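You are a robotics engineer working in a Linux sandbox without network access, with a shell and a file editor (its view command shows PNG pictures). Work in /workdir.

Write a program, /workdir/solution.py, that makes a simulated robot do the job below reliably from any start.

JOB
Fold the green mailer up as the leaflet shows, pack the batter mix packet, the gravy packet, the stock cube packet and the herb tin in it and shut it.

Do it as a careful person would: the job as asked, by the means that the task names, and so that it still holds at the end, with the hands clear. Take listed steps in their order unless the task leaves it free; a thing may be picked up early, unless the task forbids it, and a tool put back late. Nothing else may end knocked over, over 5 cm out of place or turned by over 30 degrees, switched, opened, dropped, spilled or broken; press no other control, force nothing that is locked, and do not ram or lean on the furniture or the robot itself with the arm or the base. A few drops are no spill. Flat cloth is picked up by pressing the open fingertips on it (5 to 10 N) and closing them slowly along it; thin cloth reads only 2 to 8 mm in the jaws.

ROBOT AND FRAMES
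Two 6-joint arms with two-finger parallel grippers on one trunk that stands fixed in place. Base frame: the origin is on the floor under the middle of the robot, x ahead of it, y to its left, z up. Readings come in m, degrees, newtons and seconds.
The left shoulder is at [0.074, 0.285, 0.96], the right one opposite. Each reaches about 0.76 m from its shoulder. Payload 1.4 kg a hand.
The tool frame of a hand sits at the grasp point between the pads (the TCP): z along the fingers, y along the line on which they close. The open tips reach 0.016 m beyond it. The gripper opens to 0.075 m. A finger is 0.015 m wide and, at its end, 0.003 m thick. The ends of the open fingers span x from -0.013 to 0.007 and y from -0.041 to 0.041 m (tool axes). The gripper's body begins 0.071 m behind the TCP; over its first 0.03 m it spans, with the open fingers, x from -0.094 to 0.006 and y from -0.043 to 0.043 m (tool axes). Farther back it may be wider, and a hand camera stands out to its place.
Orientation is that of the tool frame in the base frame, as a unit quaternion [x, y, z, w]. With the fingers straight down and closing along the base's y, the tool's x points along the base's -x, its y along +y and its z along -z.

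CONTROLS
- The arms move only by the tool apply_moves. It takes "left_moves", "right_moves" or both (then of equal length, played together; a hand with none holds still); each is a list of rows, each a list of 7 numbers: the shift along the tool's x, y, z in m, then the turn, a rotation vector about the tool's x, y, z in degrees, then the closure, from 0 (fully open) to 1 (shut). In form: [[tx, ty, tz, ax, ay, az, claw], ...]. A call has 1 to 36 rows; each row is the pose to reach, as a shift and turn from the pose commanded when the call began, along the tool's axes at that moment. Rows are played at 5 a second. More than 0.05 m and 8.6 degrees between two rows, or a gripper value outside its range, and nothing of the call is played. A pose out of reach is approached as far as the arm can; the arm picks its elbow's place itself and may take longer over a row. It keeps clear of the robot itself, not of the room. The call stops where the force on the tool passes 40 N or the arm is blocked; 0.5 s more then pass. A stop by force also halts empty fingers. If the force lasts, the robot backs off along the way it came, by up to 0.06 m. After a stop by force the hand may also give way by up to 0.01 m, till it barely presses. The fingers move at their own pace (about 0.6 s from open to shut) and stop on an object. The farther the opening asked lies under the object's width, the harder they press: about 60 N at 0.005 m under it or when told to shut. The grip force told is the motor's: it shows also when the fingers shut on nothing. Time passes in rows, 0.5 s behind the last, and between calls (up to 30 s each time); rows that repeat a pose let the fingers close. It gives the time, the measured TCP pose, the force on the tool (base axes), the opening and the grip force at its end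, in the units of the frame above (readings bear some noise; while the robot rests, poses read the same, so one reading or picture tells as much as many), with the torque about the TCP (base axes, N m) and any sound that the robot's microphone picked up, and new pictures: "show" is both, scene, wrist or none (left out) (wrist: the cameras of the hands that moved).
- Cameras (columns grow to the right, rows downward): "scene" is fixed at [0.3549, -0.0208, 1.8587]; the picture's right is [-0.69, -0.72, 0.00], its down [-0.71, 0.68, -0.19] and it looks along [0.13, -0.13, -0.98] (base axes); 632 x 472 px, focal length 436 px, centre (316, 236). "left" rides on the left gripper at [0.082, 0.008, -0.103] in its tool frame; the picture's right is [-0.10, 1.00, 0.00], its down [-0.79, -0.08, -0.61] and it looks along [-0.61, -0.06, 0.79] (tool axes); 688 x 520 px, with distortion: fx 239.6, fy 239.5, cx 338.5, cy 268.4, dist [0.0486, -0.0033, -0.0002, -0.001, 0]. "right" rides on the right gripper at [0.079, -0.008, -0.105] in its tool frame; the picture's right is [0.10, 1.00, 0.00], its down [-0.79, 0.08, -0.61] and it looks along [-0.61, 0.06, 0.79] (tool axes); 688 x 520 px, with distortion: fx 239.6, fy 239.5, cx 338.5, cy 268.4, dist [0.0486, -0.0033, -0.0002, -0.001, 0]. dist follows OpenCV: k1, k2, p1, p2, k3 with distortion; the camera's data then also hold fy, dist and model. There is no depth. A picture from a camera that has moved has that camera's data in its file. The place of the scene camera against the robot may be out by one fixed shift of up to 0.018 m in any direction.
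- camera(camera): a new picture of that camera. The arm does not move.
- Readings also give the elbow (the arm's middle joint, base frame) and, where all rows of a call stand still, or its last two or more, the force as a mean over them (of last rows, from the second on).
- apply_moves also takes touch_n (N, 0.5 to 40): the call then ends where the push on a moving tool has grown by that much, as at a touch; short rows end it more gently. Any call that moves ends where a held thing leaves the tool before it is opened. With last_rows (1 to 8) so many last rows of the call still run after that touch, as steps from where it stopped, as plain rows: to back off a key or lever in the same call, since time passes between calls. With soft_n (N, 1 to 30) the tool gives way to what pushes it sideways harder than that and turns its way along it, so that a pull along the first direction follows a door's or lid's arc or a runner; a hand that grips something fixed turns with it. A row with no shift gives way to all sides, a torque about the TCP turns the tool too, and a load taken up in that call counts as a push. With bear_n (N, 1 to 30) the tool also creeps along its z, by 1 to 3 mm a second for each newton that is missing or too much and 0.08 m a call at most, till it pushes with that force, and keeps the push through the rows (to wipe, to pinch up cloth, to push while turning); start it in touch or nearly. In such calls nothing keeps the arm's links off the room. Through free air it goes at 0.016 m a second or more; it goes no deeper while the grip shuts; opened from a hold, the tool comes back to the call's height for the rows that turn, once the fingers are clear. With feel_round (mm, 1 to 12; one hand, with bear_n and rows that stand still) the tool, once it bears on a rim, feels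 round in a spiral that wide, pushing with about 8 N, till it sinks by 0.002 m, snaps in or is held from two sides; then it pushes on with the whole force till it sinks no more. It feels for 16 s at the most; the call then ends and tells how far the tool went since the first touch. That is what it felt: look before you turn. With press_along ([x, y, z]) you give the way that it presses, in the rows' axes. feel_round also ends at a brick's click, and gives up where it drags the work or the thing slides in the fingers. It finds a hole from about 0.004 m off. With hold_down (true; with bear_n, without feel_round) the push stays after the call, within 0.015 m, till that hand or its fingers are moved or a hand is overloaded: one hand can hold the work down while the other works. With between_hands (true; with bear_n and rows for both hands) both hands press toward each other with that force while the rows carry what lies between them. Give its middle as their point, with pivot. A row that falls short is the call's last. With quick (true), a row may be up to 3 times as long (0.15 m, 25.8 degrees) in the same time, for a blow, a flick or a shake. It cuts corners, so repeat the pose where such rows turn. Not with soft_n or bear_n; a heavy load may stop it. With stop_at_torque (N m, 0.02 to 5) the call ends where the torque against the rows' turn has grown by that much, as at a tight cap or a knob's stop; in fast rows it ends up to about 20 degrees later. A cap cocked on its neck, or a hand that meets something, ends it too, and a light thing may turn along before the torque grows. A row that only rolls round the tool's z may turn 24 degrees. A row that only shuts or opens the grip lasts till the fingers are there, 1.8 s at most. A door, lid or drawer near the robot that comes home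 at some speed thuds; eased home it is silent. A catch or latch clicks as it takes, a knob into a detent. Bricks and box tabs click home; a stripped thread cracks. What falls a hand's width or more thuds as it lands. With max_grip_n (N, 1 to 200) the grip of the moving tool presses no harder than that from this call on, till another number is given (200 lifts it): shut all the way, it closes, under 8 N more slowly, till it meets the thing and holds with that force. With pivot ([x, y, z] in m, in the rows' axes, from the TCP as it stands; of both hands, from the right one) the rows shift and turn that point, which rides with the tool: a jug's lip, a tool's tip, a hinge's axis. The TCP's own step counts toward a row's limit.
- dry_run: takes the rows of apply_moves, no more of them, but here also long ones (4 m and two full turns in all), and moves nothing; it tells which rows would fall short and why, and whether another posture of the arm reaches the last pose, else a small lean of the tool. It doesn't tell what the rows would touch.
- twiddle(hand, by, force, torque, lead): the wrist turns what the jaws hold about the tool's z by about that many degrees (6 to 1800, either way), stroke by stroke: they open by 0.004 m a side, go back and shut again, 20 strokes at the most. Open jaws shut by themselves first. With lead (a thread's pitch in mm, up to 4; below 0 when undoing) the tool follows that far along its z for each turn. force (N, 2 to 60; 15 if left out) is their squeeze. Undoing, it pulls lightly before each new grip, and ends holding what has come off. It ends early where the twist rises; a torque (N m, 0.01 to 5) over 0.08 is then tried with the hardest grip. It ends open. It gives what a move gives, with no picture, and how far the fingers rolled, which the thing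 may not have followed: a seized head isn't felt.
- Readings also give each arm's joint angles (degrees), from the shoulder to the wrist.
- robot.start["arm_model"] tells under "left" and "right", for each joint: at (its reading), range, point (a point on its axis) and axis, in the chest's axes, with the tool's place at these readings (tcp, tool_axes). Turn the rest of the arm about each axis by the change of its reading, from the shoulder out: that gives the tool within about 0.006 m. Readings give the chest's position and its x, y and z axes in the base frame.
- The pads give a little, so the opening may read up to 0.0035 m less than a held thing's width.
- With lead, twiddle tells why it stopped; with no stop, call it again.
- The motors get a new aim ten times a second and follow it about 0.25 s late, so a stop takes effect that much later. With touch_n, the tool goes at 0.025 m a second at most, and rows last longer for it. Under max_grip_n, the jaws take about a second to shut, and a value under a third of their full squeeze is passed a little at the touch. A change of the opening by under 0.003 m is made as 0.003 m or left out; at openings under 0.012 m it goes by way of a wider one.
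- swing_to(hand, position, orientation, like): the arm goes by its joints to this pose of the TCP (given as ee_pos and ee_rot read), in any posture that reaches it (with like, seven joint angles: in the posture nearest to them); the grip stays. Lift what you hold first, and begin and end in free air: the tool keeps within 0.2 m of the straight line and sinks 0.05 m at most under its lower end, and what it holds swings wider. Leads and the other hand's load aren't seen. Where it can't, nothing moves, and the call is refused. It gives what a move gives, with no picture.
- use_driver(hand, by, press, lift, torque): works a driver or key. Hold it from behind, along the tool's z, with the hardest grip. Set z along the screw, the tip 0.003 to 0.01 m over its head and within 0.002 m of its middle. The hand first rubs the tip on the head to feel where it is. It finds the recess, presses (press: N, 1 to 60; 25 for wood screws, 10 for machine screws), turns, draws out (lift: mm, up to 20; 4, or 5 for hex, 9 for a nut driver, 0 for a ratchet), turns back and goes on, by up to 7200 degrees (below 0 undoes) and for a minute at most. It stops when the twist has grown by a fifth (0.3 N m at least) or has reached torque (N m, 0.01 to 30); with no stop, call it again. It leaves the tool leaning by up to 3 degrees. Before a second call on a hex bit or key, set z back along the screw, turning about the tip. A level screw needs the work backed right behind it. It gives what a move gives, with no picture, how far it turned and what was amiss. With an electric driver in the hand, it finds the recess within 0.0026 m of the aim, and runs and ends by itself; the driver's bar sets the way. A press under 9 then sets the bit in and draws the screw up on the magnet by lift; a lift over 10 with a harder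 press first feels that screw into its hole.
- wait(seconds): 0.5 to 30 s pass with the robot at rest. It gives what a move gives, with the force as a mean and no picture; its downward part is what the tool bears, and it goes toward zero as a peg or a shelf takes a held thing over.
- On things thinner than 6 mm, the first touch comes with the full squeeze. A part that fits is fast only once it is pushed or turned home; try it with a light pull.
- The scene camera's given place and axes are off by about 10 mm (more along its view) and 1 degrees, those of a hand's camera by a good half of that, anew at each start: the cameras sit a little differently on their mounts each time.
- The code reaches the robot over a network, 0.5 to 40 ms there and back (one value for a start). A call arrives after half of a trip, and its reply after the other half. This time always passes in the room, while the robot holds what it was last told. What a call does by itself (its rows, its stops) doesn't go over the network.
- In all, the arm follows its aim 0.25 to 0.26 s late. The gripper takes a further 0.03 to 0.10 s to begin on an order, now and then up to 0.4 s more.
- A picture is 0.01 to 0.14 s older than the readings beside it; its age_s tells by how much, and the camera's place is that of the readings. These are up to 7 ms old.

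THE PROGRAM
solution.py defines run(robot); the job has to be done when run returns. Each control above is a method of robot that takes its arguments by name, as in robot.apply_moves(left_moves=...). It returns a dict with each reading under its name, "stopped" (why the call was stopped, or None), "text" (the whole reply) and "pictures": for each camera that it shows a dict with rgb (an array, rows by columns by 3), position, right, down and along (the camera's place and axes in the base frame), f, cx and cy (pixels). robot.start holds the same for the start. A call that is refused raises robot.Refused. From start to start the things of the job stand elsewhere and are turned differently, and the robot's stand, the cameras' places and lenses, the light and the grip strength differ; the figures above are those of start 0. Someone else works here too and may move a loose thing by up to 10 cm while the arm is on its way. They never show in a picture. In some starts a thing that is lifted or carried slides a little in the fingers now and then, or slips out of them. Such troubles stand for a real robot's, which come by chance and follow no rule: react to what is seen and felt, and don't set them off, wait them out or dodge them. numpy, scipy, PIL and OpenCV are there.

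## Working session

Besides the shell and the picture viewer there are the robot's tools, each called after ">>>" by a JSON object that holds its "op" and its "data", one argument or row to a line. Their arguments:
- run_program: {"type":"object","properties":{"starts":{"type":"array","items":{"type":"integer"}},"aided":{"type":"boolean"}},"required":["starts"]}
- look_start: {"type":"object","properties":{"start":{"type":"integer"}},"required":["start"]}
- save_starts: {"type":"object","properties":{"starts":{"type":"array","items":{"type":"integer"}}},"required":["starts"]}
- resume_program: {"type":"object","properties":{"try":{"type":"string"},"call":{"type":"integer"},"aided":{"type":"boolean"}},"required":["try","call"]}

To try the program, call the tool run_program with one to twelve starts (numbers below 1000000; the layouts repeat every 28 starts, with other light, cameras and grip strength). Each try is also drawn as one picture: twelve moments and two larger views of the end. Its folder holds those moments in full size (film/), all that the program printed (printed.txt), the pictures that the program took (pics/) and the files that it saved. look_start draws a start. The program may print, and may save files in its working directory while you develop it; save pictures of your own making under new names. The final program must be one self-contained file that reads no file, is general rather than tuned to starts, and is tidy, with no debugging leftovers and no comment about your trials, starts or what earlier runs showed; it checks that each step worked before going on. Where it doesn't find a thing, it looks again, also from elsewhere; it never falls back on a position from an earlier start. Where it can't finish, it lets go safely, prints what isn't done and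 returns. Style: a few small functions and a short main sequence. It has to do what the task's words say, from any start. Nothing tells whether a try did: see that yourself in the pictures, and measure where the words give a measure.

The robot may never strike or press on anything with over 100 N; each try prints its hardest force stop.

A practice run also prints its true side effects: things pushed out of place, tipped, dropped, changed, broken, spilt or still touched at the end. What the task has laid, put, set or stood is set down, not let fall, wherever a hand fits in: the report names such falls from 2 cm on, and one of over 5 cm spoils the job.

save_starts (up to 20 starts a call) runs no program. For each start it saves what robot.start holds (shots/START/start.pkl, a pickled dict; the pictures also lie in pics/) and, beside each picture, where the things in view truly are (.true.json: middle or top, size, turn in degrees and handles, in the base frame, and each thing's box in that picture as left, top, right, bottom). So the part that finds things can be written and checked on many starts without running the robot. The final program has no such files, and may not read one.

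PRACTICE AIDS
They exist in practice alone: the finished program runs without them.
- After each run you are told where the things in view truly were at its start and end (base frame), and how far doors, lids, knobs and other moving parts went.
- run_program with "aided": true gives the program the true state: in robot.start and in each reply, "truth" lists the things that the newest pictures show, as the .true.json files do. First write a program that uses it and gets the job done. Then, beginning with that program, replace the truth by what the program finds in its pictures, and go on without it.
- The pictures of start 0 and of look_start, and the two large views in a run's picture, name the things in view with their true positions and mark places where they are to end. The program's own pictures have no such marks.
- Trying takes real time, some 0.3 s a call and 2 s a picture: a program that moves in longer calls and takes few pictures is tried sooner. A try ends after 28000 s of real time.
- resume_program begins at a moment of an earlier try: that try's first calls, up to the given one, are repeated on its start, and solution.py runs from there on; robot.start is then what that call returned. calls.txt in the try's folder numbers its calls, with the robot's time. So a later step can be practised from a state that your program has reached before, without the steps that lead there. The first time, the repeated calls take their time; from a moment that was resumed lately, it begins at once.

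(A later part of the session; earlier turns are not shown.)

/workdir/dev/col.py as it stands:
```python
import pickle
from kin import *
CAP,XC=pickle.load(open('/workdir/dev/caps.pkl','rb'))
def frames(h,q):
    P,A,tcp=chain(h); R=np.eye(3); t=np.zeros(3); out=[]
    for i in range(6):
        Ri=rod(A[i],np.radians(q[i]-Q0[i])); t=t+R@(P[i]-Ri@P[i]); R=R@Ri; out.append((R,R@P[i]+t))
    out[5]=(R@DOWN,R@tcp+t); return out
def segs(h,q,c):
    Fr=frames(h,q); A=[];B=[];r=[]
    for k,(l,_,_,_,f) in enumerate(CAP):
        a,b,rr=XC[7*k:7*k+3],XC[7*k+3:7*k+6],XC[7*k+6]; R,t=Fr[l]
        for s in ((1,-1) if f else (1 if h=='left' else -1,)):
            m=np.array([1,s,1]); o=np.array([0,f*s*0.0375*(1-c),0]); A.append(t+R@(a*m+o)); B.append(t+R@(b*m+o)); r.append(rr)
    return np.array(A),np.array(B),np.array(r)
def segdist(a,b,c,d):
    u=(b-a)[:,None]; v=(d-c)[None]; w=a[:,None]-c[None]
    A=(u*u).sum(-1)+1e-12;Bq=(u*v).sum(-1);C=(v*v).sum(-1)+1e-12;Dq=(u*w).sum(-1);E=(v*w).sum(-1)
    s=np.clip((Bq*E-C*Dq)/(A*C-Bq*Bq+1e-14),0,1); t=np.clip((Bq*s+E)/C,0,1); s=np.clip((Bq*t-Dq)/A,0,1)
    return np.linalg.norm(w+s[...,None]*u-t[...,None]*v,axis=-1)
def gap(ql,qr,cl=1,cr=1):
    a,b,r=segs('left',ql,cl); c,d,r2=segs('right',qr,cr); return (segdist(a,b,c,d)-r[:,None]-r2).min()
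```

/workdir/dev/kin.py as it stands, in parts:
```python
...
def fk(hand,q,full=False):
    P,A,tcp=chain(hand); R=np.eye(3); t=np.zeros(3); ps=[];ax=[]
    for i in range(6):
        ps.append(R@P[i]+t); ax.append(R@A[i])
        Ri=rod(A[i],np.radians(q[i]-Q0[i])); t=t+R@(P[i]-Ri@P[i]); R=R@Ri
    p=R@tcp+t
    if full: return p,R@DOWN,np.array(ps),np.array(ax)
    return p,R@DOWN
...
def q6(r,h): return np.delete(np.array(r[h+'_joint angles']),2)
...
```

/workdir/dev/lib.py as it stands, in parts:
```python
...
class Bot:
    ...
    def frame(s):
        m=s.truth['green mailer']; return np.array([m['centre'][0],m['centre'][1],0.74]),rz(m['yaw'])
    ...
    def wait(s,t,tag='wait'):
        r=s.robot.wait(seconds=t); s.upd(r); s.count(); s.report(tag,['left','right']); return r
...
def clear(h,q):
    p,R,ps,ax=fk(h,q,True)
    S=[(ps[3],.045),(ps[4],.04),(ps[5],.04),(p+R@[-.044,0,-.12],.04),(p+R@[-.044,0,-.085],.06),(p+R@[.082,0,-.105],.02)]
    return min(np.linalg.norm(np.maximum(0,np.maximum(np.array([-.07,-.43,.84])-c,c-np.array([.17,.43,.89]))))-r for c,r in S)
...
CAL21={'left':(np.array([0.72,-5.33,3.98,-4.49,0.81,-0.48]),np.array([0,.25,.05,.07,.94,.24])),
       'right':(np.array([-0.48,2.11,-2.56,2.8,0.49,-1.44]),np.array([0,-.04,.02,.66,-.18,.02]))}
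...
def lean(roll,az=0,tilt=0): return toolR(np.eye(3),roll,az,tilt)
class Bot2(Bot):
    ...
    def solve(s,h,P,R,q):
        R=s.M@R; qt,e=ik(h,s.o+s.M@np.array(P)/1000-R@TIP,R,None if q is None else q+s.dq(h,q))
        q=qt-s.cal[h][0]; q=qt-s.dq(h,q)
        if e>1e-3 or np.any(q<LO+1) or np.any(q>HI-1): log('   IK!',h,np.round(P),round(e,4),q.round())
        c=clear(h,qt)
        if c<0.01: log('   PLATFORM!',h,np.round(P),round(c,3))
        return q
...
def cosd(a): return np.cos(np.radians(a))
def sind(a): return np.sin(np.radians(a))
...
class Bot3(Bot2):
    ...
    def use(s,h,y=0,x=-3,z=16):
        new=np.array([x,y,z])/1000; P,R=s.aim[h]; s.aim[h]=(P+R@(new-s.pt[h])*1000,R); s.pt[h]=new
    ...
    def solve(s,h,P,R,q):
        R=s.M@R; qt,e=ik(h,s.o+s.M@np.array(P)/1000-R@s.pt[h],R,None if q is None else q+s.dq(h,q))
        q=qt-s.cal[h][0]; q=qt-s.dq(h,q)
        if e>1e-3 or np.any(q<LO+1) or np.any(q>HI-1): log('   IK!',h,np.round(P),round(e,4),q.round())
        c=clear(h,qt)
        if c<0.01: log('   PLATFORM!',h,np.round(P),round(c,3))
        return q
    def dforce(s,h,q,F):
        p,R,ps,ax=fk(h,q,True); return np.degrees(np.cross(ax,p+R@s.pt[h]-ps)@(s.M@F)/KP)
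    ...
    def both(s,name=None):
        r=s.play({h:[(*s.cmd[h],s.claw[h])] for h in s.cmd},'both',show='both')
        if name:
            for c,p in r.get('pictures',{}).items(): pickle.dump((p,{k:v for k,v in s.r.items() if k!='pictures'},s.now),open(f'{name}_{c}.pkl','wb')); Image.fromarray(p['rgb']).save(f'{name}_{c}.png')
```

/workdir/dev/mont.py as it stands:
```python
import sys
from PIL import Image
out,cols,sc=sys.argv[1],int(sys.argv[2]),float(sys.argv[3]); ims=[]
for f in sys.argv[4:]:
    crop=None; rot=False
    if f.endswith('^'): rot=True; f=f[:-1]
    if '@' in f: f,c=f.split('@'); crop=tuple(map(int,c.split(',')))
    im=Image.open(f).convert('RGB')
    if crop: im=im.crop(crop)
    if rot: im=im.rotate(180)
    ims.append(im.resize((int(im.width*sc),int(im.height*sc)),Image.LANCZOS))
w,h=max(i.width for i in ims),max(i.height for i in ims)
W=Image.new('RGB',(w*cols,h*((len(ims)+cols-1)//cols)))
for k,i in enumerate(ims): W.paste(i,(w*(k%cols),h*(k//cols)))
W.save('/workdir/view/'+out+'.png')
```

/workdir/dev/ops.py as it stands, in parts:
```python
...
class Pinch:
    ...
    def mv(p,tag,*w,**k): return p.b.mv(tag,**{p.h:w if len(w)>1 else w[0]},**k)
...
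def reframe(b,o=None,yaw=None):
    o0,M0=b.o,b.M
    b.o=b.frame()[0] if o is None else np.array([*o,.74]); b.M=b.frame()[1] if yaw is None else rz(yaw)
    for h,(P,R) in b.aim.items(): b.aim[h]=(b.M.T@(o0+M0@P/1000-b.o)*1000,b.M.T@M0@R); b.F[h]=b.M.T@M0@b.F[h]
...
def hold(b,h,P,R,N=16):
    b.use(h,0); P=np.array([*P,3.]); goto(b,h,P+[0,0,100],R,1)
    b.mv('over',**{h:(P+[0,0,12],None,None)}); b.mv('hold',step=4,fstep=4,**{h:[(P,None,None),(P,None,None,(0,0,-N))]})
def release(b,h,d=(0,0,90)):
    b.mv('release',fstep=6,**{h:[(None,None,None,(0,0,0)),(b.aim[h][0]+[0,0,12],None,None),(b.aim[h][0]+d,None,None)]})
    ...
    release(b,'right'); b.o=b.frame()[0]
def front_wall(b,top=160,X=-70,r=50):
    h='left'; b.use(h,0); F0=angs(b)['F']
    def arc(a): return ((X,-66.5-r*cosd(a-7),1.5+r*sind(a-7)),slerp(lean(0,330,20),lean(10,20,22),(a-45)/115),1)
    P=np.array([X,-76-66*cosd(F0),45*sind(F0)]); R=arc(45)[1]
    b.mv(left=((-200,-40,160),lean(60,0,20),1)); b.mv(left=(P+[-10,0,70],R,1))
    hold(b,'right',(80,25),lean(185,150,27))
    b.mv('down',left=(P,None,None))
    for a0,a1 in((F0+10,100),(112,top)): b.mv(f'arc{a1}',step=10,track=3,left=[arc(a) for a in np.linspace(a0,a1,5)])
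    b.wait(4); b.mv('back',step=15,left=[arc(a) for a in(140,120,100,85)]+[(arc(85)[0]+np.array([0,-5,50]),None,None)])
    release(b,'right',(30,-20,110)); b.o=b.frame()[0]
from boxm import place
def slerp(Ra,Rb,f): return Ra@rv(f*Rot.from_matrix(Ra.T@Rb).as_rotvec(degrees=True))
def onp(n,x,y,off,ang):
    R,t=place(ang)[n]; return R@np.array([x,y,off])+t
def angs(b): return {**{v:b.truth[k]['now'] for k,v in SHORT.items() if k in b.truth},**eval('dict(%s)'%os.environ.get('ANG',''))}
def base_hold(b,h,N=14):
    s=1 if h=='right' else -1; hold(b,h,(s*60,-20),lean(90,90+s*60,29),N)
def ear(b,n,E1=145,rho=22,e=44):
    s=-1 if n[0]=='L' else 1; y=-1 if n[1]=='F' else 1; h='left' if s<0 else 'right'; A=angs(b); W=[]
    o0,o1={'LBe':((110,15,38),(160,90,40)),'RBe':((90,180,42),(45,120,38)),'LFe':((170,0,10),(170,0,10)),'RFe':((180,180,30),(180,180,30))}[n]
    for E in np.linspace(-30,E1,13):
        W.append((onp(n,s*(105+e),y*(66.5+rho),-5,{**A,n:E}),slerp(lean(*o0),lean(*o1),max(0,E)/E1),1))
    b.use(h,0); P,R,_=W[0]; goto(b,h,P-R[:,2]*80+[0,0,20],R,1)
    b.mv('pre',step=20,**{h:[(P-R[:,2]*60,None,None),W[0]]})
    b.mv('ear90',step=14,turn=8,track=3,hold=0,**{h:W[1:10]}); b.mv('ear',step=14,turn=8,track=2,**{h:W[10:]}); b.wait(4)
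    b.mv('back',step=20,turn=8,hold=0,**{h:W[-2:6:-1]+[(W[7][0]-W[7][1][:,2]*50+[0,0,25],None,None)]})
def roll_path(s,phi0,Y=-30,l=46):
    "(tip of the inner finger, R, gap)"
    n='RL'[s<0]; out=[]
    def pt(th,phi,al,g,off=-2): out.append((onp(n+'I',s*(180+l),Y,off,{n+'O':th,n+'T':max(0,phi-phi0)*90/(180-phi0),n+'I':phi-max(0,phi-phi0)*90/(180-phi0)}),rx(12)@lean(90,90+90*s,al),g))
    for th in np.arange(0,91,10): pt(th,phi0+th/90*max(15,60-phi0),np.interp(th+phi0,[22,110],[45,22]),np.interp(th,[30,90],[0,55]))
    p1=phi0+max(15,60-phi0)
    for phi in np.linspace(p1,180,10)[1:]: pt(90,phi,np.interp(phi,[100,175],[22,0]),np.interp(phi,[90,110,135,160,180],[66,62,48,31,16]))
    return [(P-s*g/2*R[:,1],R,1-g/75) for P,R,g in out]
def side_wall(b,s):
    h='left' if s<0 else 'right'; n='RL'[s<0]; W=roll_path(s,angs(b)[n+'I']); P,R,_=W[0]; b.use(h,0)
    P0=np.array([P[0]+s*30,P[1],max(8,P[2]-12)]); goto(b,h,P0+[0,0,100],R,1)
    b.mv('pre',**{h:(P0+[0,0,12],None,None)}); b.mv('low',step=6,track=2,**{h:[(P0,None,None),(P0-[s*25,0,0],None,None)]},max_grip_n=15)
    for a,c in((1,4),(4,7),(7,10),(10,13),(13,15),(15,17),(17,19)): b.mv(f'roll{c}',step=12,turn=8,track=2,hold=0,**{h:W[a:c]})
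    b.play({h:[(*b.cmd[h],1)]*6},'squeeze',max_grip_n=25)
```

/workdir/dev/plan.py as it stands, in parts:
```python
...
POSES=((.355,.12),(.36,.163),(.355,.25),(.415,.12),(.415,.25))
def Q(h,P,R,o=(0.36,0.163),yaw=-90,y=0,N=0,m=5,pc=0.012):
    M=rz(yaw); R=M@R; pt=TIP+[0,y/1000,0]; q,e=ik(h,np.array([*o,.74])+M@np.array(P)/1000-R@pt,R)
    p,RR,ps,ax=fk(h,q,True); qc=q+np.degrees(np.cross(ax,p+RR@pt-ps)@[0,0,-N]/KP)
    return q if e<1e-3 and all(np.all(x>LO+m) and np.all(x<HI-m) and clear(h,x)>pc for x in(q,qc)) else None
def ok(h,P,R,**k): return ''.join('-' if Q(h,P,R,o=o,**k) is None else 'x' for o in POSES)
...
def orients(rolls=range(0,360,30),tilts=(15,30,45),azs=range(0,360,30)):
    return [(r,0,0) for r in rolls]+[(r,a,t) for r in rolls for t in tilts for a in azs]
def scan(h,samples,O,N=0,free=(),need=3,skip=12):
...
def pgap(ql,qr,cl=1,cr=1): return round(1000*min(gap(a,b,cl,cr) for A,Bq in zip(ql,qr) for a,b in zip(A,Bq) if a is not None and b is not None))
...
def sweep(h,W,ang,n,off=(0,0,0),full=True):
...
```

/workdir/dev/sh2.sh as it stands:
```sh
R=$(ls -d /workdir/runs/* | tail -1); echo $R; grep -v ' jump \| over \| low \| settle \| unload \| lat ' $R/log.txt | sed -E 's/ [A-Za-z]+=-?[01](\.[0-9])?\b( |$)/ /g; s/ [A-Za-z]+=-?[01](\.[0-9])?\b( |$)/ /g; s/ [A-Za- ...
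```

```bash
cd /workdir; cat > /tmp/s2.py <<'E'
import sys; sys.path.insert(0,'/workdir/dev')
from plan import *
from col import segs,CAP,XC
st=pickle.load(open('/workdir/runs/044_start21/st/146.pkl','rb')); r=pickle.load(open('/workdir/runs/044_start21/st/r147.pkl','rb'))
b=Bot3.__new__(Bot3); b.__dict__.update(st); b.cal=CAL21; h='right'
q=b.solve(h,(163,-30,3),lean(80,160,35),st['q'][h])
for N in(0,10,13,17):
    qc=q+b.dforce(h,q,np.array([0,0,-N])); p,R,ps,ax=fk(h,qc,True)
    print(N,qc.round(),p.round(3),'cam',(p+R@[.082,0,-.105]).round(3),'wrist',ps[3:].round(3).tolist(),round(clear(h,qc),3), round(gap(q6(r,'left'),qc),3))
print([c[:1]+c[4:] for c in CAP]); print(XC.reshape(-1,7).round(3))
E
python3 /tmp/s2.py; grep -n "^147\|^ *147" runs/044_start21/calls.txt | cut -c1-400; python3 - <<'E'
import pickle
r=pickle.load(open('/workdir/runs/044_start21/st/r147.pkl','rb')); print(r['text'][:1500])
E
```

```text
0 [ 35.  32. 132. -17.  70.  51.] [ 0.319 -0.011  0.764] cam [ 0.216 -0.053  0.839] wrist [[0.292, -0.138, 0.964], [0.352, -0.096, 0.923], [0.333, -0.095, 0.873]] 0.026 0.275
10 [ 35.  35. 134. -11.  75.  50.] [ 0.291 -0.045  0.729] cam [ 0.196 -0.072  0.818] wrist [[0.287, -0.141, 0.948], [0.34, -0.105, 0.895], [0.315, -0.11, 0.848]] 0.014 0.297
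13 [ 35.  35. 135.  -9.  76.  50.] [ 0.282 -0.056  0.72 ] cam [ 0.19  -0.078  0.813] wrist [[0.285, -0.143, 0.944], [0.336, -0.107, 0.887], [0.309, -0.115, 0.842]] 0.013 0.306
17 [ 35.  37. 135.  -7.  78.  49.] [ 0.27  -0.071  0.709] cam [ 0.181 -0.086  0.807] wrist [[0.283, -0.144, 0.938], [0.33, -0.112, 0.877], [0.301, -0.122, 0.834]] 0.015 0.32
[(1, 0), (2, 0), (2, 0), (3, 0), (3, 0), (5, 0), (5, 0), (5, 0), (5, 1), (5, 1), (5, 0), (5, 0)]
[[-0.014 -0.029 -0.005 -0.002  0.004  0.264  0.042]
 [-0.002  0.001  0.003  0.038 -0.045  0.058  0.039]
 [ 0.06   0.01   0.078  0.242  0.009  0.055  0.045]
 [ 0.005 -0.006 -0.002 -0.032  0.014  0.006  0.046]
 [-0.001  0.004 -0.066  0.067  0.    -0.069  0.036]
 [-0.049 -0.01  -0.219 -0.049 -0.008 -0.113  0.003]
 [-0.09  -0.071 -0.069 -0.057  0.076 -0.098  0.002]
 [-0.029 -0.075 -0.08  -0.017  0.036 -0.095  0.001]
 [-0.001  0.011  0.011  0.012  0.028 -0.083  0.001]
 [-0.005  0.004  0.006 -0.103  0.032 -0.063  0.001]
 [ 0.104  0.002 -0.115  0.087  0.015 -0.086  0.003]
 [ 0.004 -0.002 -0.12   0.098 -0.    -0.136  0.002]]
147:147 249.0 s apply_moves
clock: 249.0
left_ee_pos: [0.5016, 0.2541, 0.8345]
left_ee_rot: [-0.139, 0.86, -0.489, 0.042]
left_contact_force: [-0.1, -0.8, -0.1]
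left_ft_torque: [0.02, 0.06, -0.03]
left_finger_gap: 0.0
left_gripper_force: 0.1
left_joint angles: [-13.1, 55.2, 0.0, 76.6, 46.6, 31.2, 6.1]
left_elbow: [0.2912, 0.3539, 1.111]
right_ee_pos: [0.314, -0.0125, 0.7624]
right_ee_rot: [0.084, 0.945, 0.305, 0.081]
right_contact_force: [0.6, -1.9, 17.8]
right_ft_torque: [0.08, 0.06, 0.03]
right_finger_gap: 0.0
right_gripper_force: 35.4
right_joint angles: [35.1, 32.1, 0.0, 132.7, -16.4, 70.0, 51.0]
right_elbow: [0.1911, -0.208, 1.1839]
right hand out of reach, approached as far as the arm can: row 7 (row 7: the arm would meet the robot's body; short by 0.01 m and 2.0 degrees)
right joints allow a turn about the tool's z of: [60.0, 0.0]
chest position: [-0.0001, -0.0001, 0.9602]
chest axes: [[1.0, 0.0, 0.0002], [0.0, 1.0, 0.0], [-0.0002, 0.0, 1.0]]
```

```bash
cd /workdir; python3 - <<'E'
s=open('dev/ops.py').read()
a=s.index('def front_wall'); c=s.index('from boxm import place')
s=s[:a]+'''def front_wall(b,top=137,X=-70,pre=True):
    h='left'; b.use(h,0); F0=angs(b)['F']
    def arc(a):
        R=slerp(lean(0,330,20),lean(10,20,22),np.clip((a-45)/90,0,1))
        if a<=90: return (np.array([X,-66.5-65*cosd(a),1.5+65*sind(a)])+R[:,2]*18+[0,-4,0],R,1)
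        return ((X,-66.5-50*cosd(a-5),1.5+50*sind(a-5)),R,1)
    P,R,_=arc(F0); P=P+[0,-9,0]
    if pre:
        b.mv(left=((-200,-40,160),lean(60,0,20),1)); b.mv(left=(P+[-10,0,70],R,1))
        hold(b,'right',(80,25),lean(185,150,27))
    b.mv('down',left=(P,R,None))
    for a0,a1 in((F0+5,90),(102,top)): b.mv(f'arc{a1}',step=12,track=3,left=[arc(a) for a in np.linspace(a0,a1,5)])
    b.wait(4); b.mv('back',step=15,left=[arc(a) for a in(120,100,85,70)]+[(arc(70)[0]+np.array([0,-5,50]),None,None)])
    release(b,'right',(30,-20,110)); b.o=b.frame()[0]
'''+s[c:]
open('dev/ops.py','w').write(s)
s=open('dev/lib.py').read()
s=s.replace("(p+R@[.082,0,-.105],.02)]","(p+R@[.088,0,-.11],.032)]").replace("(p+R@[-.044,0,-.085],.06)","(p+R@[-.08,.03,-.085],.02),(p+R@[-.08,-.03,-.085],.02),(p+R@[-.01,.03,-.085],.02),(p+R@[-.01,-.03,-.085],.02)")
open('dev/lib.py','w').write(s)
E
cat > solution.py <<'E'
import sys,time; sys.path.insert(0,'/workdir/dev')
from ops import *
@guard
def run(robot):
    b=Bot3(robot,'/workdir/runs/044_start21/st/164.pkl'); h='left'
    b.both(); front_wall(b,pre=False); reframe(b)
    b.mv(left=((-130,-40,150),lean(90,30,29),1),right=((200,-40,150),lean(160,170,35),1)); b.both('s1')
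    base_hold(b,'left'); ear(b,'RFe'); ear(b,'RBe'); b.mv(right=((220,-20,150),lean(90,180,35),1)); b.both('s2')
    side_wall(b,1); b.both('s3')
E
ANG=F=78,B=78,RI=22 python3 dev/mock.py 21 /workdir/runs/044_start21/st/r164.pkl; grep -n -A1 '!\|EXC' /tmp/mock/log.txt | cut -c1-100| head -30
```

```text
mock done 60 calls 69 s
11:   PLATFORM! left [-60. -20.  81.] -0.001
12:   PLATFORM! left [-60. -20.  59.] -0.008
13:   PLATFORM cmd! left [-60. -20.  59.]
14:   PLATFORM! left [-60. -20.  37.] -0.008
15:   PLATFORM cmd! left [-60. -20.  37.]
16:   PLATFORM! left [-60. -20.  15.] -0.008
17:   PLATFORM cmd! left [-60. -20.  15.]
18:   PLATFORM! left [-60. -20.  15.] -0.008
19:   PLATFORM cmd! left [-60. -20.  15.]
20-#179 over | l(-62 -27.3 4.7) e(-2 -7 -10) r(-3 1 1) F(1 2 0) g0 | M(0 0 1 y0 t0) F=37.4 B=78.4 Li
21:   PLATFORM! left [-60. -20.  11.] -0.008
22:   PLATFORM cmd! left [-60. -20.  11.]
23:   PLATFORM! left [-60. -20.   7.] -0.008
24:   PLATFORM cmd! left [-60. -20.   7.]
25:   PLATFORM! left [-60. -20.   3.] -0.007
26:   PLATFORM cmd! left [-60. -20.   3.]
27:   PLATFORM! left [-60. -20.   3.] -0.007
28:   PLATFORM cmd! left [-60. -20.   3.]
29:   PLATFORM! left [-60. -20.   3.] -0.007
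30:   PLATFORM cmd! left [-60. -20.   3.]
31:   PLATFORM! left [-60. -20.   3.] -0.007
32:   PLATFORM cmd! left [-60. -20.   3.]
33:   PLATFORM! left [-60. -20.   3.] -0.007
34:   PLATFORM cmd! left [-60. -20.   3.]
35:   PLATFORM! left [-60. -20.   3.] -0.007
36:   PLATFORM cmd! left [-60. -20.   3.]
37-#180 hold | l(-84 -51.6 -26.5) e(-24 -32 -30) r(-7 7 1) F(1 2 0) g0 | M(0 0 1 y0 t0) F=37.4 B=78.
--
59:   PLATFORM! right [ 92. -27.  76.] 0.009
60:   PLATFORM cmd! right [ 92. -27.  76.]
```

```bash
cd /workdir; python3 - <<'E'
import pickle,json
L=pickle.load(open('dev/layouts.pkl','rb'))
for k in sorted(L): print(k,L[k]['m'],L[k]['tray'])
t=json.load(open('shots/3/pics/000_scene.true.json'))
print([x['name'] for x in t['things']])
E
python3 dev/mont.py a 5 0.5 $(for i in 1 2 3 4 5 6 7 8 9 10 11 12 13 14 15; do echo shots/$i/pics/000_scene.png; done)
```

```text
0 (0.436, 0.118, -87.0) (0.48, -0.32, 44)
1 (0.416, 0.127, -109.0) (0.5, -0.22, -100)
2 (0.401, 0.178, -127.0) (0.53, -0.29, 23)
3 (0.414, 0.246, -85.0) (0.42, -0.19, -223)
4 (0.298, 0.075, -42.0) (0.5, -0.35, -138)
5 (0.449, 0.132, -125.0) (0.453, -0.263, -21.0)
6 (0.395, 0.168, -118.0) (0.363, -0.265, 39.0)
7 (0.451, 0.272, -142.0) (0.55, -0.17, 88)
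8 (0.302, 0.13, -79.0) (0.55, -0.32, -129)
9 (0.304, 0.133, -74.0) (0.327, -0.219, 98.0)
10 (0.368, 0.188, -89.0) (0.57, -0.09, -68)
11 (0.302, 0.125, -92.0) (0.43, -0.32, 20)
12 (0.46, 0.295, -121.0) (0.5, -0.08, -72)
13 (0.454, 0.107, -37.0) (0.62, -0.34, -89)
14 (0.293, 0.234, -116.0) (0.48, -0.25, -172)
15 (0.352, 0.235, -93.0) (0.339, -0.238, 51.0)
16 (0.331, 0.18, -143.0) (0.52, -0.26, -89)
17 (0.301, 0.131, -76.0) (0.49, -0.21, -270)
18 (0.372, 0.208, -85.0) (0.46, -0.13, -269)
19 (0.291, 0.134, -63.0) (0.371, -0.243, 87.0)
20 (0.34, 0.195, -93.0) (0.236, -0.229, -5.0)
21 (0.414, 0.092, -101.0) (0.469, -0.331, -36.0)
22 (0.424, 0.2, -27.0) (0.55, -0.27, -166)
23 (0.483, 0.165, -150.0) (0.57, -0.37, 4)
24 (0.407, 0.207, -109.0) (0.45, -0.27, -167)
25 (0.461, 0.276, -84.0) (0.49, -0.18, -102)
26 (0.388, 0.104, -56.0) (0.441, -0.314, -76.0)
27 (0.372, 0.143, -79.0) (0.287, -0.286, -20.0)
['green mailer', 'batter mix packet', 'green mailer inside', 'gravy packet', 'stock cube packet', 'herb tin', 'green mailer front wall', 'green mailer right front ear', 'green mailer right outer wall', 'green mailer right wall top', 'green mailer right inner wall', 'green mailer back wall', 'green mailer left front ear', 'green mailer right back ear', 'green mailer left outer wall', 'green mailer left wall top']
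```

View /workdir/view/a.png

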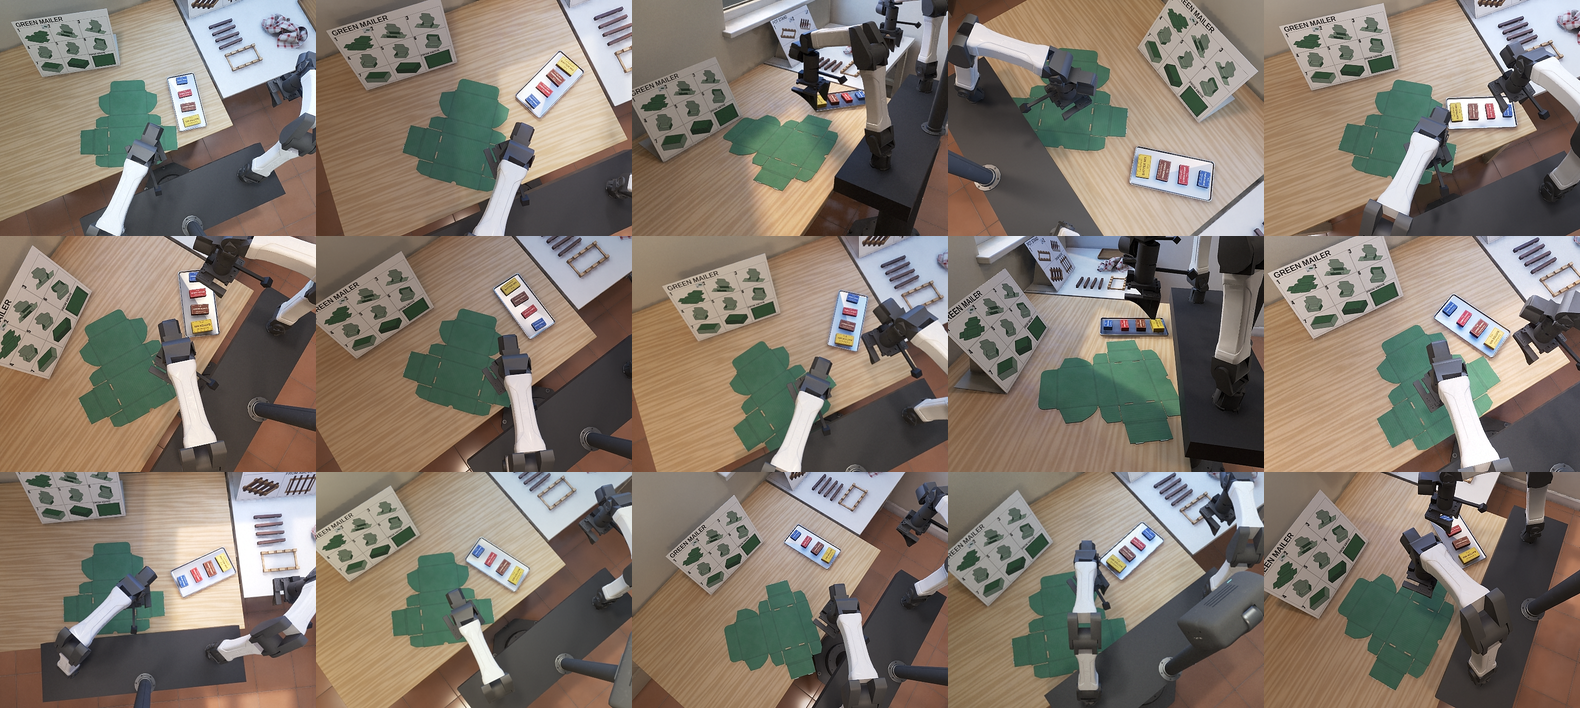

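```bash
cd /workdir; sed -i 's/m=5,pc=0.012/m=5,pc=0.006/' dev/plan.py; cat > /tmp/s1.py <<'E'
import sys; sys.path.insert(0,'/workdir/dev')
from plan import *
import ops
A0=dict(F=78,B=78,LI=65,RI=28,LW=25)
def ear(n,o0,o1,rho=24,e=44,E1=140,E0=-30):
    s=-1 if n[0]=='L' else 1; y=-1 if n[1]=='F' else 1; W=[]
    for E in np.linspace(E0,E1,9):
        a=dict(A0); a[n]=E; W.append((onp(n,s*(105+e),y*(66.5+rho),-5,a),slerp(lean(*o0),lean(*o1),max(0,E)/E1)))
    return [(W[0][0]-W[0][1][:,2]*60,W[0][1])]+W
C={'LBe':('left',(110,15,38),(160,90,40)),'RBe':('right',(90,180,42),(45,120,38)),'LFe':('left',(170,0,10),(170,0,10)),'RFe':('right',(180,180,30),(180,180,30))}
paths={}
for n,(h,o0,o1) in C.items():
    W=ear(n,o0,o1); print(n,*sweep(h,W,A0,n))
    paths[n]=[[Q(h,*w,o=p,m=-5,pc=-1) for w in W[1::2]] for p in POSES]
for s,h,n in((1,'right','R'),(-1,'left','L')):
    W=ops.roll_path(s,28 if s>0 else 65); print(n,[ok(h,*w[:2]) for w in W[::3]])
    paths[n]=[[Q(h,*w[:2],o=p,m=-5,pc=-1) for w in W[9::2]] for p in POSES]
for h,X,ns in(('left',-60,('RBe','RFe','R')),('right',60,('LBe','LFe','L'))):
  for Y in(-20,0,20):
    A=dict(A0,F=90,B=90); out=[]
    if h=='right': A.update(RO=90,RT=90,RI=90,RFe=90,RBe=90)
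    for c,k,o,qs in scan(h,[((X,Y,3),A0),((X,Y,3),A)],orients(rolls=range(0,360,20),tilts=(15,25,35),azs=range(0,200,20)),N=11,free=('base',),need=7,skip=14):
        g=[]
        for n in ns:
            H=[[q[0]]*5 for q in qs]; g.append(pgap(H,paths[n]) if h=='left' else pgap(paths[n],H))
        out.append((min(g),c,k,o))
    print(h,X,Y,sorted(out)[::-1][:6])
E
python3 /tmp/s1.py | sed 's/np.float64//g'
```

```text
LBe [0, 0, 0, 6, 29, 55, 81, 111, 141] 3 (5, 'LI', 46) [(4, 0)]
RBe [0, 0, 0, 2, 26, 51, 80, 109, 138] 3 (14, 'RW/b', 87) []
LFe [0, 0, 0, 1, 29, 56, 82, 112, 142] 3 (12, 'LI', 46) []
RFe [0, 0, 0, 1, 32, 60, 85, 113, 141] 3 (22, 'table', 28) []
R ['xxxxx', 'xxxxx', 'xxxxx', 'xxxxx', 'xxxxx', 'xxxxx', 'xxxx-']
L ['xxxxx', 'xxxxx', 'xxxxx', 'xxxxx', 'xxxxx', 'xxxxx', 'xxxxx']
left -60 -20 [(51, 8, 'LI/b', (160, 0, 25)), (38, 9, 'F', (120, 100, 15)), (28, 17, 'table', (0, 0, 15)), (26, 14, 'F/b', (0, 20, 15)), (23, 7, 'F', (60, 40, 25)), (21, 8, 'Lid/b', (40, 20, 25))]
left -60 0 [(42, 11, 'table', (180, 20, 25)), (27, 17, 'table', (0, 20, 15)), (24, 17, 'table', (0, 0, 15)), (20, 14, 'F/b', (0, 40, 15)), (19, 12, 'LW/b', (340, 40, 15)), (19, 10, 'Lid/b', (20, 40, 15))]
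left -60 20 [(52, 7, 'LFe/b', (180, 40, 35)), (29, 14, 'LI/b', (0, 40, 25)), (28, 11, 'table', (180, 40, 25)), (24, 10, 'Lid/b', (0, 20, 15)), (23, 17, 'table', (0, 40, 15)), (23, 12, 'F/b', (0, 60, 25))]
right 60 -20 []
right 60 0 []
right 60 20 []
```

```bash
cd /workdir; python3 - <<'E'
s=open('/tmp/s1.py').read()
s=s.replace("print(n,*sweep(h,W,A0,n))","pass").replace("for h,X,ns in(('left',-60,('RBe','RFe','R')),('right',60,('LBe','LFe','L'))):","for h,X,ns in(('right',70,('LBe','LFe')),):").replace("if h=='right': A.update(RO=90,RT=90,RI=90,RFe=90,RBe=90)","A.update(RFe=80,RBe=80)")
open('/tmp/s1.py','w').write(s)
s=open('dev/ops.py').read()
s=s.replace("s=1 if h=='right' else -1; hold(b,h,(s*60,-20),lean(90,90+s*60,29),N)","hold(b,h,*{'left':((-60,-8),lean(170,12,25)),'right':((65,0),lean(190,160,25))}[h],N)").replace("def base_hold(b,h,N=14)","def base_hold(b,h,N=11)").replace("E1=145,rho=22","E1=142,rho=24")
open('dev/ops.py','w').write(s)
E
python3 /tmp/s1.py | sed 's/np.float64//g'; sed -i 's/lean(90,30,29),1),right/lean(170,12,25),1),right/' solution.py; ANG=F=78,B=78,RI=22 python3 dev/mock.py 21 /workdir/runs/044_start21/st/r164.pkl; grep -n -A1 '!\|EXC' /tmp/mock/log.txt | cut -c1-100| head -30
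```

```text
R ['xxxxx', 'xxxxx', 'xxxxx', 'xxxxx', 'xxxxx', 'xxxxx', 'xxxx-']
L ['xxxxx', 'xxxxx', 'xxxxx', 'xxxxx', 'xxxxx', 'xxxxx', 'xxxxx']
right 70 -20 []
right 70 0 [(26, 9, 'RFe/b', (80, 100, 25)), (23, 8, 'RBe', (160, 160, 25))]
right 70 20 [(8, 7, 'RFe', (200, 160, 25))]
mock done 60 calls 72 s
34:   PLATFORM! right [ 92. -27.  76.] 0.009
35:   PLATFORM cmd! right [ 92. -27.  76.]
36:   PLATFORM! right [ 89. -27.  65.] 0.004
37:   PLATFORM cmd! right [ 89. -27.  65.]
38:   PLATFORM! right [ 87. -28.  54.] 0.002
39:   PLATFORM cmd! right [ 87. -28.  54.]
40-#219 roll13 | r(88 -28.1 52.4) e(1 -1 -1) r(0 0 0) F(0 -2 22) g64 | M(0 0 1 y0 t0) F=37.4 B=78.4 
41:   PLATFORM! right [ 88. -28.  45.] 0.001
42:   PLATFORM cmd! right [ 88. -28.  45.]
43:   PLATFORM! right [ 90. -29.  38.] -0.001
44:   PLATFORM cmd! right [ 90. -29.  38.]
45-#220 roll15 | r(88 -27.5 41.5) e(-1 1 3) r(0 0 0) F(0 -2 22) g53 | M(0 0 1 y0 t0) F=37.4 B=78.4 L
46:   PLATFORM! right [ 93. -29.  32.] -0.002
47:   PLATFORM cmd! right [ 93. -29.  32.]
48:   PLATFORM! right [ 97. -30.  26.] -0.003
49:   PLATFORM cmd! right [ 97. -30.  26.]
50-#221 roll17 | r(96 -29.3 27.3) e(0 0 1) r(0 0 0) F(0 -2 22) g36 | M(0 0 1 y0 t0) F=37.4 B=78.4 Li
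51:   PLATFORM! right [102. -30.  23.] -0.003
52:   PLATFORM cmd! right [102. -30.  23.]
53:   PLATFORM! right [107. -30.  21.] -0.003
54:   PLATFORM cmd! right [107. -30.  21.]
55-#222 roll19 | r(107 -30.0 20.9) e(0 0 0) r(0 0 0) F(0 -2 22) g16 | M(0 0 1 y0 t0) F=37.4 B=78.4 L
```

```bash
cd /workdir; sed -i 's/def roll_path(s,phi0,Y=-30,l=46)/def roll_path(s,phi0,Y=-14,l=46)/; s/rx(12)@lean(90,90+90\*s,al)/rx(8)@lean(90,90+90*s,al)/; s/((65,0),lean(190,160,25))/((70,0),lean(160,160,25))/' dev/ops.py; ANG=F=78,B=78,RI=22 python3 dev/mock.py 21 /workdir/runs/044_start21/st/r164.pkl; grep -n -A1 '!\|EXC' /tmp/mock/log.txt | cut -c1-100| head -30
```

```text
mock done 60 calls 72 s
```

>>> {"op": "resume_program", "data": {
  "try": "044_start21",
  "call": 164,
  "aided": true
}}

```text
start 21: the program ran to its end; ended at 373 s after 65 calls; force stops 0; side effects: kit box is still touched; picture: runs/045_start21/film.png
truly, at the start (base frame, m): green mailer middle [0.414, 0.092, 0.741], turned -101.0 degrees; batter mix packet middle [0.533, -0.244, 0.755], turned -33.0 degrees; green mailer inside top [0.418, 0.091, 0.743], turned -101.0 degrees; gravy packet middle [0.489, -0.304, 0.754], turned -38.0 degrees; stock cube packet middle [0.445, -0.363, 0.753], turned -34.0 degrees; herb tin middle [0.401, -0.423, 0.754], turned -39.0 degrees; green mailer right front ear middle [0.291, -0.021, 0.741], turned to -0.0 degrees (shut 90.0, open 0.0); green mailer front wall middle [0.317, 0.112, 0.741], turned to 0.0 degrees (shut 90.0, open 0.0); green mailer right outer wall middle [0.386, -0.046, 0.741], turned to 0.0 degrees (shut 90.0, open 0.0); green mailer right wall top middle [0.378, -0.081, 0.741], turned to 0.0 degrees (shut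 90.0, open 0.0); green mailer right inner wall middle [0.371, -0.116, 0.741], turned to 0.0 degrees (shut 90.0, open 0.0); green mailer right back ear middle [0.483, -0.06, 0.741], turned to 0.0 degrees (shut 90.0, open 0.0); small steel tray middle [0.469, -0.331, 0.746], turned -36.0 degrees; green mailer left front ear middle [0.345, 0.243, 0.741], turned to -0.0 degrees (shut 90.0, open 0.0); green mailer back wall middle [0.511, 0.072, 0.741], turned to -0.0 degrees (shut 90.0, open 0.0); green mailer left outer wall middle [0.442, 0.23, 0.741], turned to 0.0 degrees (shut 90.0, open 0.0)
truly, at the end (base frame, m): green mailer middle [0.393, 0.137, 0.741], turned -107.0 degrees; batter mix packet middle [0.533, -0.244, 0.755], turned -33.0 degrees; green mailer inside top [0.397, 0.135, 0.743], turned -107.0 degrees; gravy packet middle [0.489, -0.304, 0.754], turned -38.0 degrees; stock cube packet middle [0.445, -0.363, 0.753], turned -34.0 degrees; herb tin middle [0.401, -0.423, 0.754], turned -39.0 degrees; green mailer right outer wall middle [0.351, 0.002, 0.742], turned to 0.0 degrees (shut 90.0, open 0.0); green mailer right front ear middle [0.272, 0.041, 0.773], turned to 41.5 degrees (shut 90.0, open 0.0); green mailer right back ear middle [0.407, 0.016, 0.781], turned to 78.1 degrees (shut 90.0, open 0.0); green mailer right wall top middle [0.34, -0.032, 0.742], turned to -0.0 degrees (shut 90.0, open 0.0); green mailer left outer wall middle [0.435, 0.271, 0.742], turned to 0.0 degrees (shut 90.0, open 0.0); green mailer right inner wall middle [0.33, -0.064, 0.753], turned to 21.8 degrees (shut 90.0, open 0.0); green mailer front wall middle [0.302, 0.165, 0.755], turned to 25.3 degrees (shut 90.0, open 0.0); green mailer back wall middle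 [0.467, 0.113, 0.772], turned to 69.3 degrees (shut 90.0, open 0.0); green mailer left front ear middle [0.343, 0.294, 0.755], turned to 0.0 degrees (shut 90.0, open 0.0); green mailer left back ear middle [0.507, 0.242, 0.771], turned to -0.3 degrees (shut 90.0, open 0.0)
truly, parts that move: green mailer right front ear turns from 90 (shut) to 0 (open) degrees: -0 at the start, -0.2 to 85.2 on the way, 41.5 at the end; green mailer front wall turns from 90 (shut) to 0 (open) degrees: 0 at the start, 0 to 69.5 on the way, 25.3 at the end; green mailer right outer wall turns from 90 (shut) to 0 (open) degrees: 0 at the start, 0 to 2.1 on the way, 0 at the end; green mailer right wall top turns from 90 (shut) to 0 (open) degrees: 0 at the start, -0.6 to 1.8 on the way, -0 at the end; green mailer right inner wall turns from 90 (shut) to 0 (open) degrees: 0 at the start, 0 to 21.8 on the way, 21.8 at the end; green mailer right back ear turns from 90 (shut) to 0 (open) degrees: 0 at the start, -10.8 to 136.8 on the way, 78.1 at the end; green mailer left front ear turns from 90 (shut) to 0 (open) degrees: -0 at the start, -0 to -0 on the way, 0 at the end; green mailer back wall turns from 90 (shut) to 0 (open) degrees: -0 at the start, -0 to 116.8 on the way, 69.3 at the end
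```

```bash
cd /workdir; dev/sh2.sh 80 | sed 's/| r(55[^|]*//; s/LI=6[0-9.]* //; s/RI=21.8//'; R=$(ls -d runs/* | tail -1); python3 dev/mont.py a 2 1 $R/s{2,3}_right.png^
```

```text
/workdir/runs/045_start21
   PLATFORM cmd! right [253. -14. 108.]
#203 goto | r(252 -15.4 107.5) e(-1 -1 0) F(0 1 0) g0 | M(1 3 1 y1 t0) F=25.3 B=69.3 LW=24.6   
   PLATFORM! right [253. -14.  86.] -0.02
   PLATFORM cmd! right [253. -14.  86.]
   PLATFORM! right [253. -14.  64.] -0.029
   PLATFORM cmd! right [253. -14.  64.]
   PLATFORM! right [253. -14.  42.] -0.029
   PLATFORM cmd! right [253. -14.  42.]
   PLATFORM! right [253. -14.  20.] -0.026
   PLATFORM cmd! right [253. -14.  20.]
   PLATFORM! right [253. -14.  20.] -0.026
   PLATFORM cmd! right [253. -14.  20.]
   SHORT! ["right: row 3 (row 3: the arm would meet the robot's body; short by 0.02 m and 0.0 degrees)"]
#204 pre | r(254 -17.7 58.2) e(0 0 0) F(-1 1 1) g0 | M(1 3 1 y1 t0) F=25.3 B=69.3   
   PLATFORM! right [254. -17.  53.] -0.031
   PLATFORM cmd! right [254. -17.  53.]
   PLATFORM! right [254. -17.  47.] -0.031
   PLATFORM cmd! right [254. -17.  47.]
   SHORT! ["right: row 1 (row 1: the arm would meet the robot's body; short by 0.008 m and 0.0 degrees)"]
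   PLATFORM! right [254. -16.  41.] -0.03
   PLATFORM cmd! right [254. -16.  41.]
   PLATFORM! right [254. -16.  36.] -0.03
   PLATFORM cmd! right [254. -16.  36.]
   SHORT! ["right: row 1 (row 1: the arm would meet the robot's body; short by 0.022 m and 1.0 degrees)"]
   PLATFORM! right [254. -16.  30.] -0.029
   PLATFORM cmd! right [254. -16.  30.]
   PLATFORM! right [254. -15.  25.] -0.029
   PLATFORM cmd! right [254. -15.  25.]
   SHORT! ["right: row 1 (row 1: the arm would meet the robot's body; short by 0.034 m and 1.0 degrees)"]
   PLATFORM! right [254. -15.  19.] -0.027
   PLATFORM cmd! right [254. -15.  19.]
   PLATFORM! right [254. -14.  14.] -0.023
   PLATFORM cmd! right [254. -14.  14.]
   SHORT! ["right: row 1 (row 1: the arm would meet the robot's body; short by 0.04 m and 1.0 degrees)"]
   PLATFORM! right [253. -14.   8.] -0.017
   PLATFORM cmd! right [253. -14.   8.]
   PLATFORM! right [248. -14.   8.] -0.017
   PLATFORM cmd! right [248. -14.   8.]
   SHORT! ["right: row 1 (row 1: the arm would meet the robot's body; short by 0.025 m and 0.0 degrees)"]
   PLATFORM! right [243. -14.   8.] -0.016
   PLATFORM cmd! right [243. -14.   8.]
   PLATFORM! right [238. -14.   8.] -0.015
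   PLATFORM cmd! right [238. -14.   8.]
   SHORT! ["right: row 1 (row 1: the arm would meet the robot's body; short by 0.026 m and 0.0 degrees)"]
   PLATFORM! right [233. -14.   8.] -0.014
   PLATFORM cmd! right [233. -14.   8.]
   PLATFORM! right [228. -14.   8.] -0.013
   PLATFORM cmd! right [228. -14.   8.]
   SHORT! ["right: row 1 (row 1: the arm would meet the robot's body; short by 0.027 m and 0.0 degrees)"]
   PLATFORM! right [228. -14.   8.] -0.013
   PLATFORM cmd! right [228. -14.   8.]
   SHORT! ["right: row 1 (row 1: the arm would meet the robot's body; short by 0.027 m and 0.0 degrees)"]
   PLATFORM! right [244. -16.  54.] -0.027
   PLATFORM cmd! right [244. -16.  54.]
   PLATFORM! right [235. -15.  49.] -0.024
   PLATFORM cmd! right [235. -15.  49.]
   SHORT! ["right: row 1 (row 1: the arm would meet the robot's body; short by 0.015 m and 1.0 degrees)"]
   PLATFORM! right [226. -15.  45.] -0.02
   PLATFORM cmd! right [226. -15.  45.]
   PLATFORM! right [217. -14.  40.] -0.017
   PLATFORM cmd! right [217. -14.  40.]
   SHORT! ["right: row 1 (row 1: the arm would meet the robot's body; short by 0.035 m and 2.0 degrees)"]
   PLATFORM! right [212. -14.  50.] -0.015
   PLATFORM cmd! right [212. -14.  50.]
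   PLATFORM! right [206. -14.  61.] -0.013
   PLATFORM cmd! right [206. -14.  61.]
   PLATFORM! right [199. -14.  70.] -0.009
   PLATFORM cmd! right [199. -14.  70.]
   PLATFORM! right [191. -14.  79.] -0.003
   PLATFORM cmd! right [191. -14.  79.]
#216 roll4 | r(190 -12.2 83.5) e(-1 2 5) F(1 1 -2) g0 | M(1 3 1 y1 t0) F=25.3 B=69.3 RFe=41.5   
   PLATFORM! right [184. -14.  85.] 0.004
#219 roll7 | r(142 -13.0 101.1) e(0 0 -1) F(1 -1 -1) g28 | M(1 3 1 y1 t0) F=25.3 B=69.3 RFe=41.5 RBe=78.1  
#222 roll10 | r(94 -13.3 87.2) e(2 -1 0) F(2 -1 0) g55 | M(1 3 1 y1 t0) F=25.3 B=69.3 RFe=41.5 RBe=78.1  
#224 roll13 | r(88 -11.4 51.0) e(1 1 -3) F(1 1 0) g63 | M(1 3 1 y1 t0) F=25.3 B=69.3 RFe=41.5 RBe=78.1  
#225 roll15 | r(84 -13.1 39.8) e(-6 0 2) F(2 -1 0) g52 | M(1 3 1 y1 t0) F=25.3 B=69.3 RFe=41.5 RBe=78.1  
#226 roll17 | r(99 -15.9 26.1) e(3 -2 0) F(2 -1 0) g38 | M(1 3 1 y1 t0) F=25.3 B=69.3 RFe=41.5 RBe=78.1   
#227 roll19 | r(113 -14.8 20.9) e(6 -1 0) F(2 0 0) g17 | M(1 3 1 y1 t0) F=25.3 B=69.3 RFe=41.5 RBe=78.1   
#228 squeeze | r(113 -14.8 20.9) e(6 -1 0) F(2 -1 0) g0 | M(1 3 1 y1 t0) F=25.3 B=69.3 RFe=41.5 RBe=78.1   
#229 both | l(-54 -5.9 5.8) e(0 0 0) F(-2 -2 17) g0 | r(113 -14.8 20.9) e(6 -1 0) F(2 0 1) g0 | M(1 3 1 y1 t0) F=25.3 B=69.3 RFe=41.5 RBe=78.1   
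```

View /workdir/view/a.png

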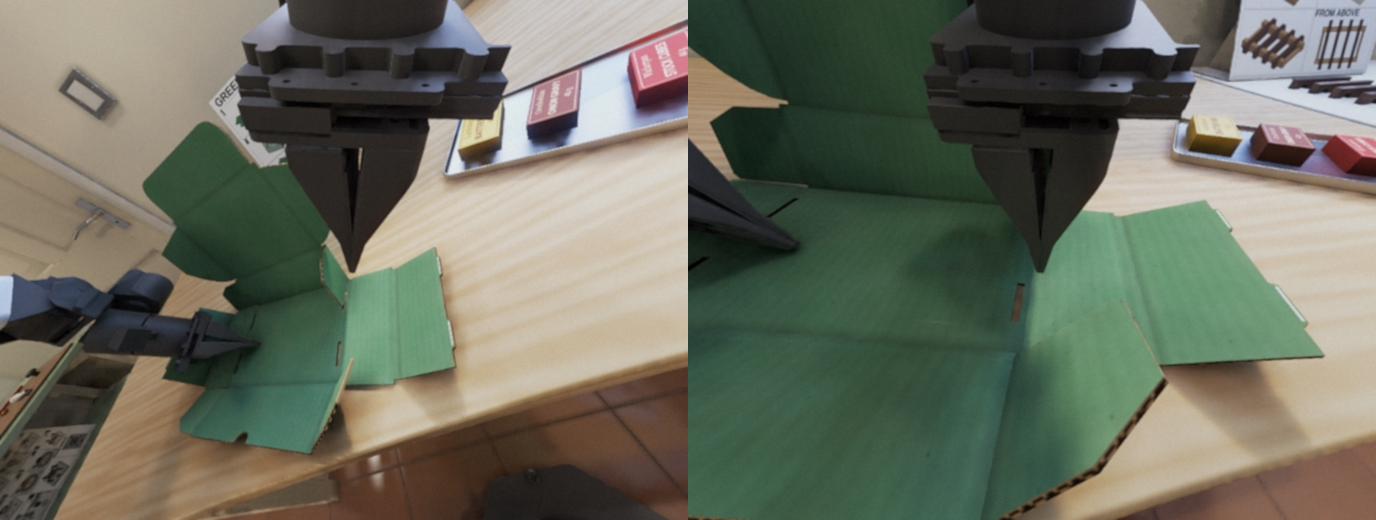

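```bash
cd /workdir; sed -i "s/| tail -n/| awk '\/PLATFORM|SHORT\/{n++; if(n>4) next} {print}' | tail -n/" dev/sh2.sh; dev/sh2.sh 200 | head -16
```

```text
/workdir/runs/045_start21
#165 both | l(-78 -127.1 96.3) e(2 1 -1) F(1 2 0) g0 | r(82 17.3 2.1) e(2 -8 -1) F(1 -1 21) g0 | M(0 0 1 y3 t0) F=37.4 B=78.4 Lid=6.5 RI=21.8  
   PLATFORM! left [ -72. -131.   61.] 0.008
   PLATFORM! left [ -69. -133.   42.] 0.004
   PLATFORM! left [ -65. -134.   24.] 0.002
   PLATFORM cmd! left [ -65. -134.   24.]
#166 down | l(-63 -137.7 22.4) e(2 -3 -2) F(0 1 1) g0 | M(0 0 1 y3 t0) F=37.4 B=78.4 RI=21.8  
#170 arc90 | l(-70 -88.2 49.5) e(-6 -17 0) F(-2 -8 7) g0 | M(-2 10 1 y-1 t0) F=64.6 B=77.8 RI=21.8  
#173 arc137 | l(-86 -47.6 33.0) e(-16 -15 -6) F(-5 -6 6) g0 | M(8 51 1 y-17 t0) F=40.8 B=75.9 RI=21.8  
#174 wait | l(-86 -45.8 33.2) e(-16 -13 -5) F(-4 -5 5) g0 | r(90 26.6 2.4) e(10 2 -1) F(1 -1 21) g0 | M(8 52 1 y-18 t0) F=41 B=75.9 RI=21.8  
#175 back | l(-61 -99.6 93.2) e(3 0 -2) F(-1 0 0) g0 | M(8 52 1 y-18 t0) F=37.9 B=75.9 Lid=6.2 RI=21.8  
#176 release | r(109 8.6 114.7) e(-1 4 2) F(-2 1 0) g0 | M(8 52 1 y-18 t0) F=37.9 B=75.9 Lid=6.2 RI=21.8  
#177  | l(-127 -39.1 142.4) e(3 1 -8) F(1 -1 0) g0 | r(199 -39.8 151.2) e(-1 0 1) F(-2 1 0) g0 | M(0 0 1 y0 t0) LW=24.6 LI=61.9 RI=21.8  
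#178 both | l(-127 -39.0 142.4) e(3 1 -8) F(0 -2 -1) g0 | r(199 -39.9 151.2) e(-1 0 1) F(-2 1 -1) g0 | M(0 0 1 y0 t0) LW=24.6 LI=61.9 RI=21.8  
#179 goto | l(-55 -4.5 100.0) e(5 4 -3) F(-1 0 0) g0 | M(0 0 1 y0 t0) F=37.9 B=75.9 Lid=6.2 LW=24.6 LI=61.9 RI=21.8  
#181 hold | l(-53 -7.5 5.9) e(7 0 3) F(-3 -2 19) g0 | M(3 1 1 y0 t0) F=37.8 B=75.6 Lid=6.2 LW=24.6 LI=61.9 RI=21.8  
```

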